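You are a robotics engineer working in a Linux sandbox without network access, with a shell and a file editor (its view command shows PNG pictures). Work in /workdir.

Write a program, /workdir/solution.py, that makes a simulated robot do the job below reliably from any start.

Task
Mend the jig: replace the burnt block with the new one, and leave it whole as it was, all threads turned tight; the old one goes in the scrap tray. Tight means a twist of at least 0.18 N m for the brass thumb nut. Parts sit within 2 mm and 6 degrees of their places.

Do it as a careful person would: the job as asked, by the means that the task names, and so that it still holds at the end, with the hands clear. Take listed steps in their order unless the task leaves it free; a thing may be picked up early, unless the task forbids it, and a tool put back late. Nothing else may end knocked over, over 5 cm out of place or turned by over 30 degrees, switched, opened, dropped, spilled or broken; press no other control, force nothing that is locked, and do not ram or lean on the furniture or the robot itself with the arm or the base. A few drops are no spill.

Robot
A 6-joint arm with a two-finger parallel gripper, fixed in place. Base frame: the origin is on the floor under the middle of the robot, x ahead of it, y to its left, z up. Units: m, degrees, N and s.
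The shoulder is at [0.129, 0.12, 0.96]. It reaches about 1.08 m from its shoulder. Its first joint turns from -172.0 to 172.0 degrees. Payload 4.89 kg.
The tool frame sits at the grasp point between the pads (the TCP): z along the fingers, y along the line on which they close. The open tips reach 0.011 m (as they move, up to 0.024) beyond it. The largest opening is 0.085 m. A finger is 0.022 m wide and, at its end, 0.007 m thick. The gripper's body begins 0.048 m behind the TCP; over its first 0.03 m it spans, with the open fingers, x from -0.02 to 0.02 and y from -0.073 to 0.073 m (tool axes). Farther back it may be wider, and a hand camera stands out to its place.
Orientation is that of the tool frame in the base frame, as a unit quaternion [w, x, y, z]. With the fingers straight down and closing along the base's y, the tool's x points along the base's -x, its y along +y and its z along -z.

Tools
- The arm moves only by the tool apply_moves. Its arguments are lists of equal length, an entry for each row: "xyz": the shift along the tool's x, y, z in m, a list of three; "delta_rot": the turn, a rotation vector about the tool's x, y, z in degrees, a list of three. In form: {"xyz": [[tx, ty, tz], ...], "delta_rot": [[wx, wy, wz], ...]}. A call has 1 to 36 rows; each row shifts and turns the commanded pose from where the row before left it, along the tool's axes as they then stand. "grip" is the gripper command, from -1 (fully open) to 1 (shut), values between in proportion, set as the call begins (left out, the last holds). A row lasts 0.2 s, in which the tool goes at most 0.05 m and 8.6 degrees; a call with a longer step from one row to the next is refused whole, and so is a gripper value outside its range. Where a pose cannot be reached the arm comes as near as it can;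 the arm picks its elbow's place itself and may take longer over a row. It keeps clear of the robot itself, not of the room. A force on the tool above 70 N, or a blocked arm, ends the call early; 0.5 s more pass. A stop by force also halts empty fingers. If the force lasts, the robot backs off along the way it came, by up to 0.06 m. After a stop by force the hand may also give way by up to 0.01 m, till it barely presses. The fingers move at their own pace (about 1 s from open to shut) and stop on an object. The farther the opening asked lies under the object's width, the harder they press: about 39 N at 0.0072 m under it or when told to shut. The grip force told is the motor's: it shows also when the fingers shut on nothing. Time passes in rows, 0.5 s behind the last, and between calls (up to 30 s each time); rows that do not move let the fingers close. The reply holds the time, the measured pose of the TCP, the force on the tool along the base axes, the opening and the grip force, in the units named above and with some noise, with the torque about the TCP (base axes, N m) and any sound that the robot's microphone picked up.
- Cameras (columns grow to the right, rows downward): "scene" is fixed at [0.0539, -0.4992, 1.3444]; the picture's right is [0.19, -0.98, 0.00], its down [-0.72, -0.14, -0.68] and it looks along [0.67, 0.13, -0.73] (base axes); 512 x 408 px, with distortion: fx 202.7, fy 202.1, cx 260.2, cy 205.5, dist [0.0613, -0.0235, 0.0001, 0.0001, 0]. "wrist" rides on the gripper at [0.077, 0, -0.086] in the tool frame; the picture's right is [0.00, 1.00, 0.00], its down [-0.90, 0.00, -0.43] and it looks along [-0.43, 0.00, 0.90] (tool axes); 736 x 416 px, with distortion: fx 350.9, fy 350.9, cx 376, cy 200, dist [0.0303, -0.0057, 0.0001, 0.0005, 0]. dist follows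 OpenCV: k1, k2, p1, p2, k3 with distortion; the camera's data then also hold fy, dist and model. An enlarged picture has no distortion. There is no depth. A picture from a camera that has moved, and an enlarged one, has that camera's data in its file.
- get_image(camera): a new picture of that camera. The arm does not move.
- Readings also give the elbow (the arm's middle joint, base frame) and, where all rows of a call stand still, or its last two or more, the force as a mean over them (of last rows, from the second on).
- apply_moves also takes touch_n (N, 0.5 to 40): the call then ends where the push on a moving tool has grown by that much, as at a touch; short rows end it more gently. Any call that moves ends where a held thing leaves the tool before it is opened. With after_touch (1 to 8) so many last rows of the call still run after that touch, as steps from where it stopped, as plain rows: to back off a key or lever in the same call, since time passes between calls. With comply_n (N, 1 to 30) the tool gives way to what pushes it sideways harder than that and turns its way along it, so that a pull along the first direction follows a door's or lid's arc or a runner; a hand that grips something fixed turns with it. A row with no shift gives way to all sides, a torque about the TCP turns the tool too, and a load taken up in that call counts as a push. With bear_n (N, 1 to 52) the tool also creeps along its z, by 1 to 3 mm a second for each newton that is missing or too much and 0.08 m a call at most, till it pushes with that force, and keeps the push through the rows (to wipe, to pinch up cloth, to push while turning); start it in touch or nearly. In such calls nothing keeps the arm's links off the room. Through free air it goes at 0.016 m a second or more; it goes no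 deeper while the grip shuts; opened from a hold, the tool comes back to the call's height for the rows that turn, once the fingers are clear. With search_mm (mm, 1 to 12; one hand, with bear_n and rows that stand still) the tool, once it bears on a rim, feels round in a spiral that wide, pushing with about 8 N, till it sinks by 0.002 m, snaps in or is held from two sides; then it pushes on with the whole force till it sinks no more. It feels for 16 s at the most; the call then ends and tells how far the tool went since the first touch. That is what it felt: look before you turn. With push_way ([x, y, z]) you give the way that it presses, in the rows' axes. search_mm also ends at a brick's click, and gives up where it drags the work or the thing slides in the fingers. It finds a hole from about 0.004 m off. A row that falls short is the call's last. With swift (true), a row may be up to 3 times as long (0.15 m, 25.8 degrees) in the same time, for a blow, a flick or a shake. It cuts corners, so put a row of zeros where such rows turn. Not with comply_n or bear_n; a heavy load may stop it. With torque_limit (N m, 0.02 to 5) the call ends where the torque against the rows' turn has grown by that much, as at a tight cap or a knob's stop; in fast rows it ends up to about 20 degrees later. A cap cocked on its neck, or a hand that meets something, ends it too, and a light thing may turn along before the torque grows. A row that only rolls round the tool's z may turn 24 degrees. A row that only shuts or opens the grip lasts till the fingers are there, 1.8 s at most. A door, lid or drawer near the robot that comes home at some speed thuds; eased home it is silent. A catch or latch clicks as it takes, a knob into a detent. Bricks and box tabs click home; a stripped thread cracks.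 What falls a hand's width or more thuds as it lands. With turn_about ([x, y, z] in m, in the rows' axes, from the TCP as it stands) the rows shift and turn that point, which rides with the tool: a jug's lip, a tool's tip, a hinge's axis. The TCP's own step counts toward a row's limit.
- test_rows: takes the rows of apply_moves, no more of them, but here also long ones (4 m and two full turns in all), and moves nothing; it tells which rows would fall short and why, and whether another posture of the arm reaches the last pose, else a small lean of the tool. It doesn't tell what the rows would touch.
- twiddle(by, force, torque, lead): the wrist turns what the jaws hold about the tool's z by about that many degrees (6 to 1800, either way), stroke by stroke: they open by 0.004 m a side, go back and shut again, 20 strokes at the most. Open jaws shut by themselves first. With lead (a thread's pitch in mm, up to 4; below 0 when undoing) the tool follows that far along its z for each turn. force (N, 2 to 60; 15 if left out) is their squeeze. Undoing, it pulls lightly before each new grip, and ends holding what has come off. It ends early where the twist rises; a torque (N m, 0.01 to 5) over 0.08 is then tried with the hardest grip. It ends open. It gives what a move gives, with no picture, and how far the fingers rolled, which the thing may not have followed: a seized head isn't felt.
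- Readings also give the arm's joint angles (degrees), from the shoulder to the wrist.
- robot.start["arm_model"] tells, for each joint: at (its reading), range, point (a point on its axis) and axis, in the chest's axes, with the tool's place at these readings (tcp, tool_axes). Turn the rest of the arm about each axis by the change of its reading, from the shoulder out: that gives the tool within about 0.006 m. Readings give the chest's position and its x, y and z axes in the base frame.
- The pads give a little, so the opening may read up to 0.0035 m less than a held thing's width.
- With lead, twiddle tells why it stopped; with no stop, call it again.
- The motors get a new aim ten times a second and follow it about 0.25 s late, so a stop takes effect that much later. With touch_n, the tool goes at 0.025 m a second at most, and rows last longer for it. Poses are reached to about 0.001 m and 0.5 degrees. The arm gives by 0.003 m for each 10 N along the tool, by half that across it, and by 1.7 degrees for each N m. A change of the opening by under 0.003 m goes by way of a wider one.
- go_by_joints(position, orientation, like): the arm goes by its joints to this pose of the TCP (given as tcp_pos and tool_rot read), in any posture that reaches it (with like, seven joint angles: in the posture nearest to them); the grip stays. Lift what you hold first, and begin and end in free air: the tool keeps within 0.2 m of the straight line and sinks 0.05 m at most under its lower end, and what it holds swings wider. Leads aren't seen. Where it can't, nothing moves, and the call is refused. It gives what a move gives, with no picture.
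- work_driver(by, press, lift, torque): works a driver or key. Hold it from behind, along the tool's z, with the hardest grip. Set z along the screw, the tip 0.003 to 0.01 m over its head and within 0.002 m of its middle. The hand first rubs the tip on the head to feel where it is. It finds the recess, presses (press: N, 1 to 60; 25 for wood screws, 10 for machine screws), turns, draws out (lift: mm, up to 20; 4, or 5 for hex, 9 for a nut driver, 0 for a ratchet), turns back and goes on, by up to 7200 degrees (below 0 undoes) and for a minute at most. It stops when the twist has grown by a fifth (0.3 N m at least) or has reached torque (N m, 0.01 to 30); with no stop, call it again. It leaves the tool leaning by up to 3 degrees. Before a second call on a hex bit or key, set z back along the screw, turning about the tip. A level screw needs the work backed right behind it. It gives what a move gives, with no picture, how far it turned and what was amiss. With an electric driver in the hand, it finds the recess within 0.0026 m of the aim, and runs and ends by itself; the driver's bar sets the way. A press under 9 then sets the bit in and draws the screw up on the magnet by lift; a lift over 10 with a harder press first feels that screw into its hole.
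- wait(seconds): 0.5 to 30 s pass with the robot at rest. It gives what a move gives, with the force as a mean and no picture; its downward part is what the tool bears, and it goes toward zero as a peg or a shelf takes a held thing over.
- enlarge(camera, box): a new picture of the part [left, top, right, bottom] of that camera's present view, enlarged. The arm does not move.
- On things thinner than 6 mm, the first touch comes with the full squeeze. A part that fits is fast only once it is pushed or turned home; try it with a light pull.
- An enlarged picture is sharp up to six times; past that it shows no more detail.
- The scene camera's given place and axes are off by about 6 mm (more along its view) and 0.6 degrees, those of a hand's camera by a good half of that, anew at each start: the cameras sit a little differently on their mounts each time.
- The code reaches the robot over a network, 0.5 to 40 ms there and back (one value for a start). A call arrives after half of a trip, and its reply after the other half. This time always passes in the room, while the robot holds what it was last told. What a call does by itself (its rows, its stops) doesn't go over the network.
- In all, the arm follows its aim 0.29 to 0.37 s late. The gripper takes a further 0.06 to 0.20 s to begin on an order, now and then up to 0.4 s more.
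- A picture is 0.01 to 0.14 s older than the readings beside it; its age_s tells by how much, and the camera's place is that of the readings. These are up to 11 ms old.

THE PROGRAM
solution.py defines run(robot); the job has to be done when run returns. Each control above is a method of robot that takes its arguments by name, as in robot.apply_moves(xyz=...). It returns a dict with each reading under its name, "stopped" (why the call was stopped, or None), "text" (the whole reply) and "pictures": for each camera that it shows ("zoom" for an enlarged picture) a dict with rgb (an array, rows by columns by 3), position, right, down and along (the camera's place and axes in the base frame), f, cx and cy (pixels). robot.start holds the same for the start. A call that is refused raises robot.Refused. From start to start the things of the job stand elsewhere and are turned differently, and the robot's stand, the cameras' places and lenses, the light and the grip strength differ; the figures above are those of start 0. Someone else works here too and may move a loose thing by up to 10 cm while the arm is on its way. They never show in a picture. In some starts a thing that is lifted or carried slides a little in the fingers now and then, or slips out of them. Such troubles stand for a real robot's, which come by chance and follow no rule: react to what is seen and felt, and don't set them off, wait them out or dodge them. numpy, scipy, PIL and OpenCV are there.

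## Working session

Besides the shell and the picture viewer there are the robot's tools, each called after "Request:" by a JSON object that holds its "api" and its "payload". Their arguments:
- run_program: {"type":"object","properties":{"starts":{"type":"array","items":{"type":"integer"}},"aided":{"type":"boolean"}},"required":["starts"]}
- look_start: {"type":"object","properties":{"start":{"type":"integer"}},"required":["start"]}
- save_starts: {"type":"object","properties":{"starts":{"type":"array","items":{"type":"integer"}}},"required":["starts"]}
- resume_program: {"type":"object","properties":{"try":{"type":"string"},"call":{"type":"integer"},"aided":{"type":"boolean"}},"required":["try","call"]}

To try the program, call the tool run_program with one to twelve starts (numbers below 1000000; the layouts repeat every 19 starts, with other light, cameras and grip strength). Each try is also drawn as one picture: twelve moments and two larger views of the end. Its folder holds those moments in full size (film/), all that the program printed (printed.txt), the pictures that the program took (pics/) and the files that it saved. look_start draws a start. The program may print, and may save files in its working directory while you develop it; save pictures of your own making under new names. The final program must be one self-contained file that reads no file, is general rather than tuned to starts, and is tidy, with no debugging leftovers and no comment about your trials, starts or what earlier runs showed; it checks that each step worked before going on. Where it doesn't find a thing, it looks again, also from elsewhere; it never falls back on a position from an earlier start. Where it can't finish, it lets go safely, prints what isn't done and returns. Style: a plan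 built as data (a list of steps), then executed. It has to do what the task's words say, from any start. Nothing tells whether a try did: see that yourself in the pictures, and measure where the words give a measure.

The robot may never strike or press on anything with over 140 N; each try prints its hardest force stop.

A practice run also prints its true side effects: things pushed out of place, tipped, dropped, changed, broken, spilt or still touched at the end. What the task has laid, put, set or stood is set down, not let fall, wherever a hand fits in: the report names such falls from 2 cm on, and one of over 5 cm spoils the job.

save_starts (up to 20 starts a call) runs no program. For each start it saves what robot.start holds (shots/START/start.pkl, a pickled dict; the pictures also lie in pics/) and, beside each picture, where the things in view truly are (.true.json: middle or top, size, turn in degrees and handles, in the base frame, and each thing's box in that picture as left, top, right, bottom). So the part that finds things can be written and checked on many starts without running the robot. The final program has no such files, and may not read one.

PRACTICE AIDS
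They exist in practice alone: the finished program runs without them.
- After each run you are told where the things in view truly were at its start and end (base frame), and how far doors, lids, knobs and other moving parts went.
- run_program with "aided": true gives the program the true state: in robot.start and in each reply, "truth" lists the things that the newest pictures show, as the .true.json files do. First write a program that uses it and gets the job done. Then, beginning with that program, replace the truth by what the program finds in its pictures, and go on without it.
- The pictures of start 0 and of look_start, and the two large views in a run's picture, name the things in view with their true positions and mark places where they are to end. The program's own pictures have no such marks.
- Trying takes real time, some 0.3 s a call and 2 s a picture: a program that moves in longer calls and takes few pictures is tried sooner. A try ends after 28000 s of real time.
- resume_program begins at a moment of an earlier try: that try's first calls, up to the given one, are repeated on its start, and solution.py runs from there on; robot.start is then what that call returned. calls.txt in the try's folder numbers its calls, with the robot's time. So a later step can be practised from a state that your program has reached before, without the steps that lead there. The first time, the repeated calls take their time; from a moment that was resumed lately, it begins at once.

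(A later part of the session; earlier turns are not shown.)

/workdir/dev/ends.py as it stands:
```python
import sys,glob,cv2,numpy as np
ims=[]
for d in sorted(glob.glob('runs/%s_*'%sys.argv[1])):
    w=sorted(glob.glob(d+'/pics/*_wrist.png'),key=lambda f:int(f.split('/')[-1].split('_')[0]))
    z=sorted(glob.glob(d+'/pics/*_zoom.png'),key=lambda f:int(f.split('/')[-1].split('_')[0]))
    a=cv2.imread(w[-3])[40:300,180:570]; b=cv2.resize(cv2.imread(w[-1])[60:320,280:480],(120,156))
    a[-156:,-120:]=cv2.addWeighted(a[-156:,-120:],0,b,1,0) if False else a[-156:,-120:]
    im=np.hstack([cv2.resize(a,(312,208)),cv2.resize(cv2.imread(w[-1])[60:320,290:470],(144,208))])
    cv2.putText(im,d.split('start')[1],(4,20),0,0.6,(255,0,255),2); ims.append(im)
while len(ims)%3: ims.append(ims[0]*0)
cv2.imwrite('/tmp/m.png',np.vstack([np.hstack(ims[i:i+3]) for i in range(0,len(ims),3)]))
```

View /tmp/m.png

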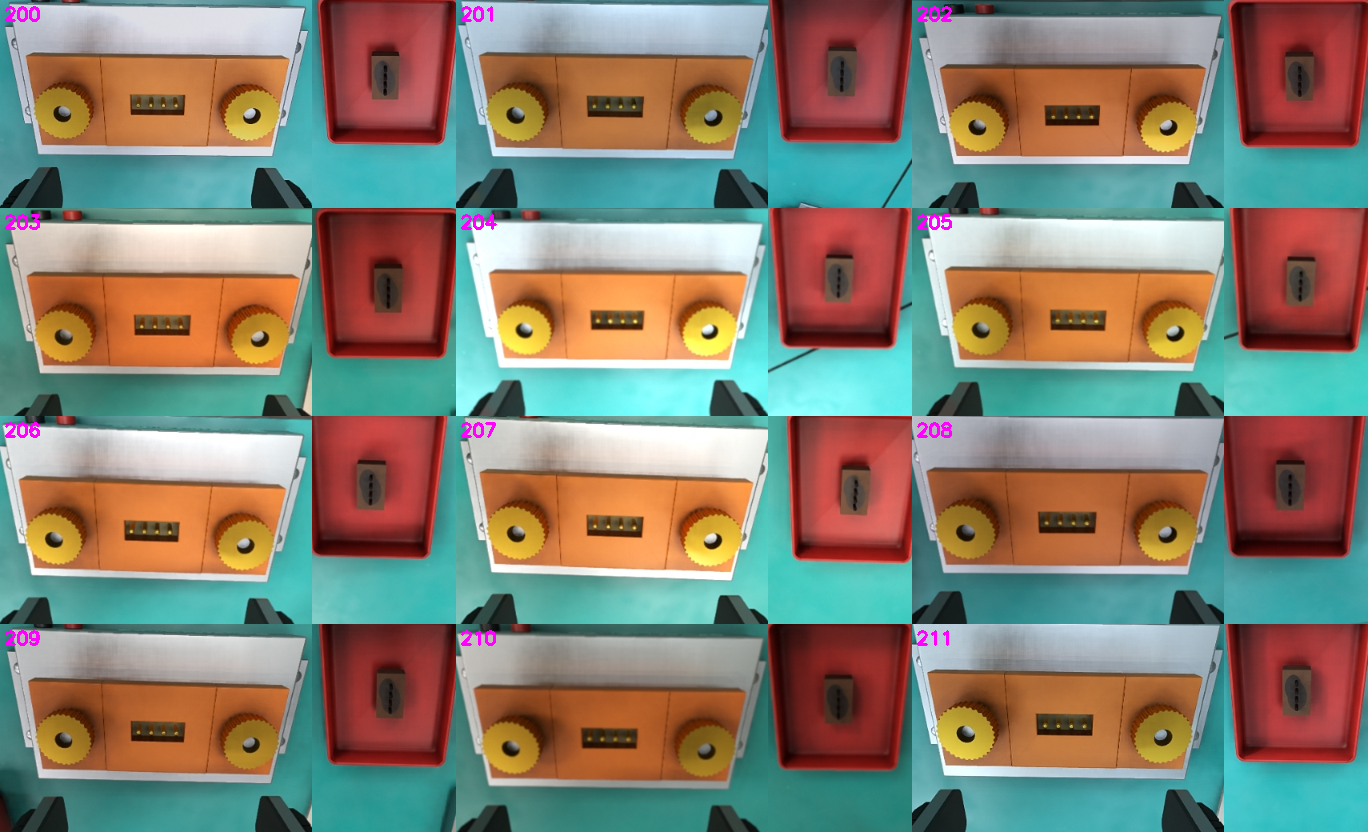

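Request:
{"api": "run_program", "payload": {"starts": [212,213,214,215,216,217,218,50311,61427,72533,83649,94755]}}

```text
start 212: the program ran to its end; ended at 938 s after 539 calls; force stops 0; side effects: none; picture: runs/032_start212/film.png
truly, at the start (base frame, m): orange clamp plate middle [0.785, 0.205, 0.797], turned -135.0 degrees; new block middle [0.893, 0.149, 0.765], turned 111.0 degrees; brass thumb nut middle [0.819, 0.239, 0.81], turned -135.0 degrees; brass thumb nut middle [0.751, 0.171, 0.81], turned -135.0 degrees; burnt block middle [0.785, 0.205, 0.789], turned -135.0 degrees; scrap tray top [0.614, 0.031, 0.754], turned 106.0 degrees; scrap tray middle [0.614, 0.031, 0.765], turned 106.0 degrees
truly, at the end (base frame, m): orange clamp plate middle [0.785, 0.205, 0.797], turned -135.0 degrees; new block middle [0.785, 0.205, 0.789], turned -135.0 degrees; brass thumb nut middle [0.819, 0.239, 0.81], turned 96.0 degrees; brass thumb nut middle [0.751, 0.171, 0.81], turned -144.0 degrees; burnt block middle [0.613, 0.031, 0.769], turned 106.0 degrees; scrap tray top [0.614, 0.031, 0.754], turned 106.0 degrees; scrap tray middle [0.614, 0.031, 0.765], turned 106.0 degrees
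Trouble: stopped in row 12: the held thing left the tool; the commanded pose is now the measured one.
The near nut bears a twist of 0.39 N m.
The far nut bears a twist of 0.40 N m.
The jig is mended.

start 213: the program ran to its end; ended at 750 s after 420 calls; force stops 0; side effects: none; picture: runs/032_start213/film.png
truly, at the start (base frame, m): orange clamp plate middle [0.65, -0.56, 0.797], turned 180.0 degrees; new block middle [0.454, -0.553, 0.765], turned -138.0 degrees; brass thumb nut middle [0.698, -0.56, 0.81], turned -180.0 degrees; brass thumb nut middle [0.602, -0.56, 0.81], turned -180.0 degrees; burnt block middle [0.65, -0.56, 0.789], turned 180.0 degrees; scrap tray top [0.388, -0.656, 0.754], turned 175.0 degrees; scrap tray middle [0.388, -0.656, 0.765], turned 175.0 degrees
truly, at the end (base frame, m): orange clamp plate middle [0.65, -0.56, 0.797], turned -180.0 degrees; new block middle [0.65, -0.56, 0.789], turned 0.0 degrees; brass thumb nut middle [0.698, -0.56, 0.81], turned 172.0 degrees; brass thumb nut middle [0.602, -0.56, 0.81], turned -167.0 degrees; burnt block middle [0.389, -0.657, 0.769], turned 175.0 degrees; scrap tray top [0.388, -0.656, 0.754], turned 175.0 degrees; scrap tray middle [0.388, -0.656, 0.765], turned 175.0 degrees
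The near nut bears a twist of 0.45 N m.
The far nut bears a twist of 0.46 N m.
The jig is mended.

start 214: the program ran to its end; ended at 757 s after 406 calls; force stops 0; side effects: none; picture: runs/032_start214/film.png
truly, at the start (base frame, m): orange clamp plate middle [0.65, -0.51, 0.797], turned 180.0 degrees; new block middle [0.411, -0.593, 0.765], turned -137.0 degrees; brass thumb nut middle [0.698, -0.51, 0.81], turned -180.0 degrees; brass thumb nut middle [0.602, -0.51, 0.81], turned -180.0 degrees; burnt block middle [0.65, -0.51, 0.789], turned 180.0 degrees; scrap tray top [0.296, -0.572, 0.754], turned 175.0 degrees
truly, at the end (base frame, m): orange clamp plate middle [0.65, -0.51, 0.797], turned 180.0 degrees; new block middle [0.65, -0.51, 0.789], turned 0.0 degrees; brass thumb nut middle [0.698, -0.51, 0.81], turned -172.0 degrees; brass thumb nut middle [0.602, -0.51, 0.81], turned -174.0 degrees; burnt block middle [0.297, -0.571, 0.769], turned 175.0 degrees; scrap tray top [0.296, -0.572, 0.754], turned 175.0 degrees; scrap tray middle [0.296, -0.572, 0.765], turned 175.0 degrees
The near nut bears a twist of 0.42 N m.
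The far nut bears a twist of 0.41 N m.
The jig is mended.

start 215: the program ran to its end; ended at 746 s after 410 calls; force stops 0; side effects: none; picture: runs/032_start215/film.png
truly, at the start (base frame, m): orange clamp plate middle [0.82, 0.24, 0.797], turned -135.0 degrees; new block middle [0.74, 0.107, 0.765], turned 51.0 degrees; brass thumb nut middle [0.854, 0.274, 0.81], turned -135.0 degrees; brass thumb nut middle [0.786, 0.206, 0.81], turned -135.0 degrees; burnt block middle [0.82, 0.24, 0.789], turned -135.0 degrees; scrap tray top [0.66, -0.016, 0.754], turned -99.0 degrees
truly, at the end (base frame, m): orange clamp plate middle [0.821, 0.24, 0.797], turned -135.0 degrees; new block middle [0.82, 0.24, 0.789], turned 45.0 degrees; brass thumb nut middle [0.854, 0.274, 0.81], turned -139.0 degrees; brass thumb nut middle [0.786, 0.206, 0.81], turned -139.0 degrees; burnt block middle [0.66, -0.015, 0.769], turned -98.0 degrees; scrap tray top [0.66, -0.016, 0.754], turned -99.0 degrees; scrap tray middle [0.66, -0.016, 0.765], turned -99.0 degrees
The near nut bears a twist of 0.46 N m.
The far nut bears a twist of 0.37 N m.
The jig is mended.

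start 216: the program ran to its end; ended at 795 s after 456 calls; force stops 0; side effects: none; picture: runs/032_start216/film.png
truly, at the start (base frame, m): orange clamp plate middle [0.6, -0.56, 0.797], turned 180.0 degrees; new block middle [0.522, -0.636, 0.765], turned -124.0 degrees; brass thumb nut middle [0.648, -0.56, 0.81], turned -180.0 degrees; brass thumb nut middle [0.552, -0.56, 0.81], turned -180.0 degrees; burnt block middle [0.6, -0.56, 0.789], turned 180.0 degrees; scrap tray top [0.354, -0.526, 0.754], turned 127.0 degrees; scrap tray middle [0.354, -0.526, 0.765], turned 127.0 degrees
truly, at the end (base frame, m): orange clamp plate middle [0.6, -0.56, 0.797], turned 180.0 degrees; new block middle [0.6, -0.56, 0.789], turned 0.0 degrees; brass thumb nut middle [0.648, -0.56, 0.81], turned 171.0 degrees; brass thumb nut middle [0.552, -0.56, 0.81], turned 50.0 degrees; burnt block middle [0.355, -0.526, 0.769], turned 126.0 degrees; scrap tray top [0.354, -0.526, 0.754], turned 127.0 degrees; scrap tray middle [0.354, -0.526, 0.765], turned 127.0 degrees
The near nut bears a twist of 0.42 N m.
The far nut bears a twist of 0.38 N m.
The jig is mended.

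start 217: the program ran to its end; ended at 751 s after 438 calls; force stops 0; side effects: none; picture: runs/032_start217/film.png
truly, at the start (base frame, m): orange clamp plate middle [0.65, -0.51, 0.797], turned 180.0 degrees; new block middle [0.519, -0.374, 0.765], turned 96.0 degrees; brass thumb nut middle [0.698, -0.51, 0.81], turned -180.0 degrees; brass thumb nut middle [0.602, -0.51, 0.81], turned -180.0 degrees; burnt block middle [0.65, -0.51, 0.789], turned 180.0 degrees; scrap tray top [0.472, -0.591, 0.754], turned 103.0 degrees
truly, at the end (base frame, m): orange clamp plate middle [0.65, -0.51, 0.797], turned 179.0 degrees; new block middle [0.65, -0.51, 0.789], turned -180.0 degrees; brass thumb nut middle [0.698, -0.51, 0.81], turned -162.0 degrees; brass thumb nut middle [0.602, -0.51, 0.81], turned 179.0 degrees; burnt block middle [0.474, -0.592, 0.769], turned 104.0 degrees; scrap tray top [0.472, -0.591, 0.754], turned 103.0 degrees; scrap tray middle [0.472, -0.591, 0.765], turned 103.0 degrees
The near nut bears a twist of 0.36 N m.
The far nut bears a twist of 0.34 N m.
The jig is mended.

start 218: the program ran to its end; ended at 774 s after 422 calls; force stops 0; side effects: none; picture: runs/032_start218/film.png
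truly, at the start (base frame, m): orange clamp plate middle [0.6, -0.56, 0.797], turned 180.0 degrees; new block middle [0.604, -0.68, 0.765], turned 76.0 degrees; brass thumb nut middle [0.648, -0.56, 0.81], turned -180.0 degrees; brass thumb nut middle [0.552, -0.56, 0.81], turned -180.0 degrees; burnt block middle [0.6, -0.56, 0.789], turned 180.0 degrees; scrap tray top [0.303, -0.649, 0.754], turned 154.0 degrees; scrap tray middle [0.303, -0.649, 0.765], turned 154.0 degrees
truly, at the end (base frame, m): orange clamp plate middle [0.6, -0.56, 0.797], turned -180.0 degrees; new block middle [0.6, -0.56, 0.789], turned -180.0 degrees; brass thumb nut middle [0.648, -0.56, 0.81], turned -171.0 degrees; brass thumb nut middle [0.552, -0.56, 0.81], turned 69.0 degrees; burnt block middle [0.303, -0.65, 0.769], turned 154.0 degrees; scrap tray top [0.303, -0.649, 0.754], turned 154.0 degrees; scrap tray middle [0.303, -0.649, 0.765], turned 154.0 degrees
Trouble: the far nut has been moved.
The near nut bears a twist of 0.32 N m.
The far nut bears a twist of 0.43 N m.
The jig is mended.

start 50311: the program ran to its end; ended at 882 s after 527 calls; force stops 0; side effects: none; picture: runs/032_start50311/film.png
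truly, at the start (base frame, m): orange clamp plate middle [0.65, -0.56, 0.797], turned 180.0 degrees; new block middle [0.642, -0.398, 0.765], turned 99.0 degrees; brass thumb nut middle [0.698, -0.56, 0.81], turned -180.0 degrees; brass thumb nut middle [0.602, -0.56, 0.81], turned -180.0 degrees; burnt block middle [0.65, -0.56, 0.789], turned 180.0 degrees; scrap tray top [0.448, -0.616, 0.754], turned 77.0 degrees; scrap tray middle [0.448, -0.616, 0.765], turned 77.0 degrees
truly, at the end (base frame, m): orange clamp plate middle [0.65, -0.56, 0.797], turned 180.0 degrees; new block middle [0.65, -0.56, 0.789], turned -180.0 degrees; brass thumb nut middle [0.698, -0.56, 0.81], turned 15.0 degrees; brass thumb nut middle [0.602, -0.56, 0.81], turned -150.0 degrees; burnt block middle [0.447, -0.617, 0.769], turned 77.0 degrees; scrap tray top [0.448, -0.616, 0.754], turned 77.0 degrees; scrap tray middle [0.448, -0.616, 0.765], turned 77.0 degrees
Trouble: stopped in row 3: the held thing left the tool; the commanded pose is now the measured one.
Trouble: stopped in row 3: the held thing left the tool; the commanded pose is now the measured one.
The near nut bears a twist of 0.45 N m.
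The far nut bears a twist of 0.37 N m.
The jig is mended.

start 61427: the program ran to its end; ended at 842 s after 476 calls; force stops 0; side effects: none; picture: runs/032_start61427/film.png
truly, at the start (base frame, m): orange clamp plate middle [0.65, -0.61, 0.797], turned 180.0 degrees; new block middle [0.507, -0.483, 0.765], turned -163.0 degrees; brass thumb nut middle [0.698, -0.61, 0.81], turned -180.0 degrees; brass thumb nut middle [0.602, -0.61, 0.81], turned -180.0 degrees; burnt block middle [0.65, -0.61, 0.789], turned 180.0 degrees; scrap tray top [0.463, -0.743, 0.754], turned -177.0 degrees
truly, at the end (base frame, m): orange clamp plate middle [0.65, -0.61, 0.797], turned 180.0 degrees; new block middle [0.65, -0.61, 0.789], turned 180.0 degrees; brass thumb nut middle [0.698, -0.61, 0.81], turned -149.0 degrees; brass thumb nut middle [0.602, -0.61, 0.81], turned 176.0 degrees; burnt block middle [0.464, -0.743, 0.769], turned -176.0 degrees; scrap tray top [0.463, -0.743, 0.754], turned -177.0 degrees; scrap tray middle [0.463, -0.743, 0.765], turned -177.0 degrees
Trouble: the near nut is not in the fingers.
Trouble: the near nut has been moved.
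The near nut bears a twist of 0.42 N m.
The far nut bears a twist of 0.44 N m.
The jig is mended.

start 72533: the program ran to its end; ended at 731 s after 411 calls; force stops 0; side effects: none; picture: runs/032_start72533/film.png
truly, at the start (base frame, m): orange clamp plate middle [0.82, 0.17, 0.797], turned -135.0 degrees; new block middle [0.755, 0.026, 0.765], turned -131.0 degrees; brass thumb nut middle [0.854, 0.203, 0.81], turned -135.0 degrees; brass thumb nut middle [0.786, 0.136, 0.81], turned -135.0 degrees; burnt block middle [0.82, 0.17, 0.789], turned -135.0 degrees; scrap tray top [0.611, -0.092, 0.754], turned -142.0 degrees; scrap tray middle [0.611, -0.092, 0.765], turned -142.0 degrees
truly, at the end (base frame, m): orange clamp plate middle [0.82, 0.17, 0.797], turned -135.0 degrees; new block middle [0.82, 0.17, 0.789], turned -135.0 degrees; brass thumb nut middle [0.854, 0.203, 0.81], turned -136.0 degrees; brass thumb nut middle [0.786, 0.136, 0.81], turned -129.0 degrees; burnt block middle [0.612, -0.091, 0.769], turned -142.0 degrees; scrap tray top [0.611, -0.092, 0.754], turned -142.0 degrees; scrap tray middle [0.611, -0.092, 0.765], turned -142.0 degrees
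The near nut bears a twist of 0.34 N m.
The far nut bears a twist of 0.36 N m.
The jig is mended.

start 83649: the program ran to its end; ended at 784 s after 431 calls; force stops 0; side effects: none; picture: runs/032_start83649/film.png
truly, at the start (base frame, m): orange clamp plate middle [0.75, -0.51, 0.797], turned 180.0 degrees; new block middle [0.614, -0.46, 0.765], turned -81.0 degrees; brass thumb nut middle [0.798, -0.51, 0.81], turned -180.0 degrees; brass thumb nut middle [0.702, -0.51, 0.81], turned -180.0 degrees; burnt block middle [0.75, -0.51, 0.789], turned 180.0 degrees; scrap tray top [0.481, -0.563, 0.754], turned -159.0 degrees; scrap tray middle [0.481, -0.563, 0.765], turned -159.0 degrees
truly, at the end (base frame, m): orange clamp plate middle [0.75, -0.51, 0.797], turned 179.0 degrees; new block middle [0.75, -0.51, 0.789], turned 0.0 degrees; brass thumb nut middle [0.798, -0.51, 0.81], turned -161.0 degrees; brass thumb nut middle [0.702, -0.51, 0.81], turned -174.0 degrees; burnt block middle [0.483, -0.562, 0.769], turned -158.0 degrees; scrap tray top [0.481, -0.563, 0.754], turned -159.0 degrees; scrap tray middle [0.481, -0.563, 0.765], turned -159.0 degrees
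The near nut bears a twist of 0.39 N m.
The far nut bears a twist of 0.44 N m.
The jig is mended.

start 94755: the program ran to its end; ended at 753 s after 406 calls; force stops 0; side effects: none; picture: runs/032_start94755/film.png
truly, at the start (base frame, m): orange clamp plate middle [0.7, -0.51, 0.797], turned 180.0 degrees; new block middle [0.669, -0.386, 0.765], turned 41.0 degrees; brass thumb nut middle [0.748, -0.51, 0.81], turned -180.0 degrees; brass thumb nut middle [0.652, -0.51, 0.81], turned -180.0 degrees; burnt block middle [0.7, -0.51, 0.789], turned 180.0 degrees; scrap tray top [0.428, -0.646, 0.754], turned 173.0 degrees
truly, at the end (base frame, m): orange clamp plate middle [0.7, -0.51, 0.797], turned 180.0 degrees; new block middle [0.7, -0.51, 0.789], turned 0.0 degrees; brass thumb nut middle [0.748, -0.51, 0.81], turned -171.0 degrees; brass thumb nut middle [0.652, -0.51, 0.81], turned -165.0 degrees; burnt block middle [0.431, -0.646, 0.769], turned 173.0 degrees; scrap tray top [0.428, -0.646, 0.754], turned 173.0 degrees; scrap tray middle [0.428, -0.646, 0.765], turned 173.0 degrees
The near nut bears a twist of 0.53 N m.
The far nut bears a twist of 0.62 N m.
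The jig is mended.
```

```bash
cd /workdir; cmp solution.py dev/clean_v1.py && cmp solution.py runs/032_start94755/solution.py && cmp solution.py runs/031_start200/solution.py && echo same; python3 dev/ends.py 032; grep -c Trouble runs/03[12]_*/printed.txt | grep -v ':0'; grep -h Trouble runs/03[12]_*/printed.txt | sed -E 's/row [0-9]+/row N/' | cut -c1-70 | sort | uniq -c; grep -h -o "twist of [0-9.]*" runs/03[12]_*/printed.txt | awk '{print $3}' | sort -n | sed -n '1p;$p'; grep -n -i "debug\|trial\|earlier\|TODO\|pickle\|truth\|open(" solution.py | cut -c1-130
```

```text
same
runs/031_start208/printed.txt:1
runs/031_start209/printed.txt:2
runs/031_start211/printed.txt:2
runs/032_start212/printed.txt:1
runs/032_start218/printed.txt:1
runs/032_start50311/printed.txt:2
runs/032_start61427/printed.txt:2
      6 Trouble: stopped in row N: the held thing left the tool; the commanded
      2 Trouble: the far nut has been moved.
      1 Trouble: the near nut has been moved.
      1 Trouble: the near nut is not in the fingers.
      1 Trouble: there was no room to take the near nut.
0.31
0.62
454:        trial, trial_mount = unpack(values)
456:            np.sum((view.project(carry_points(trial, points), view.given @ trial_mount) - pixels) * normal, 1) / unit
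```

View /tmp/m.png

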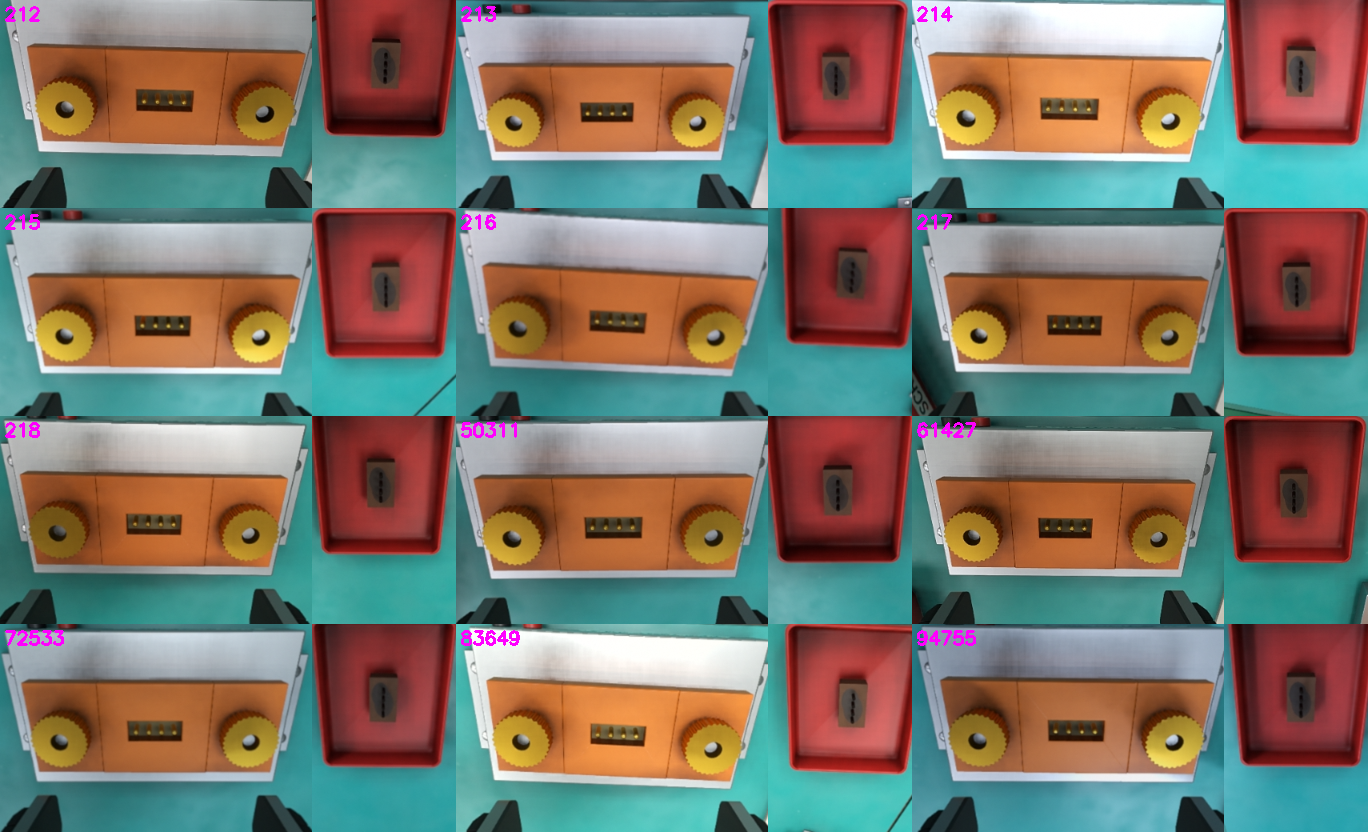

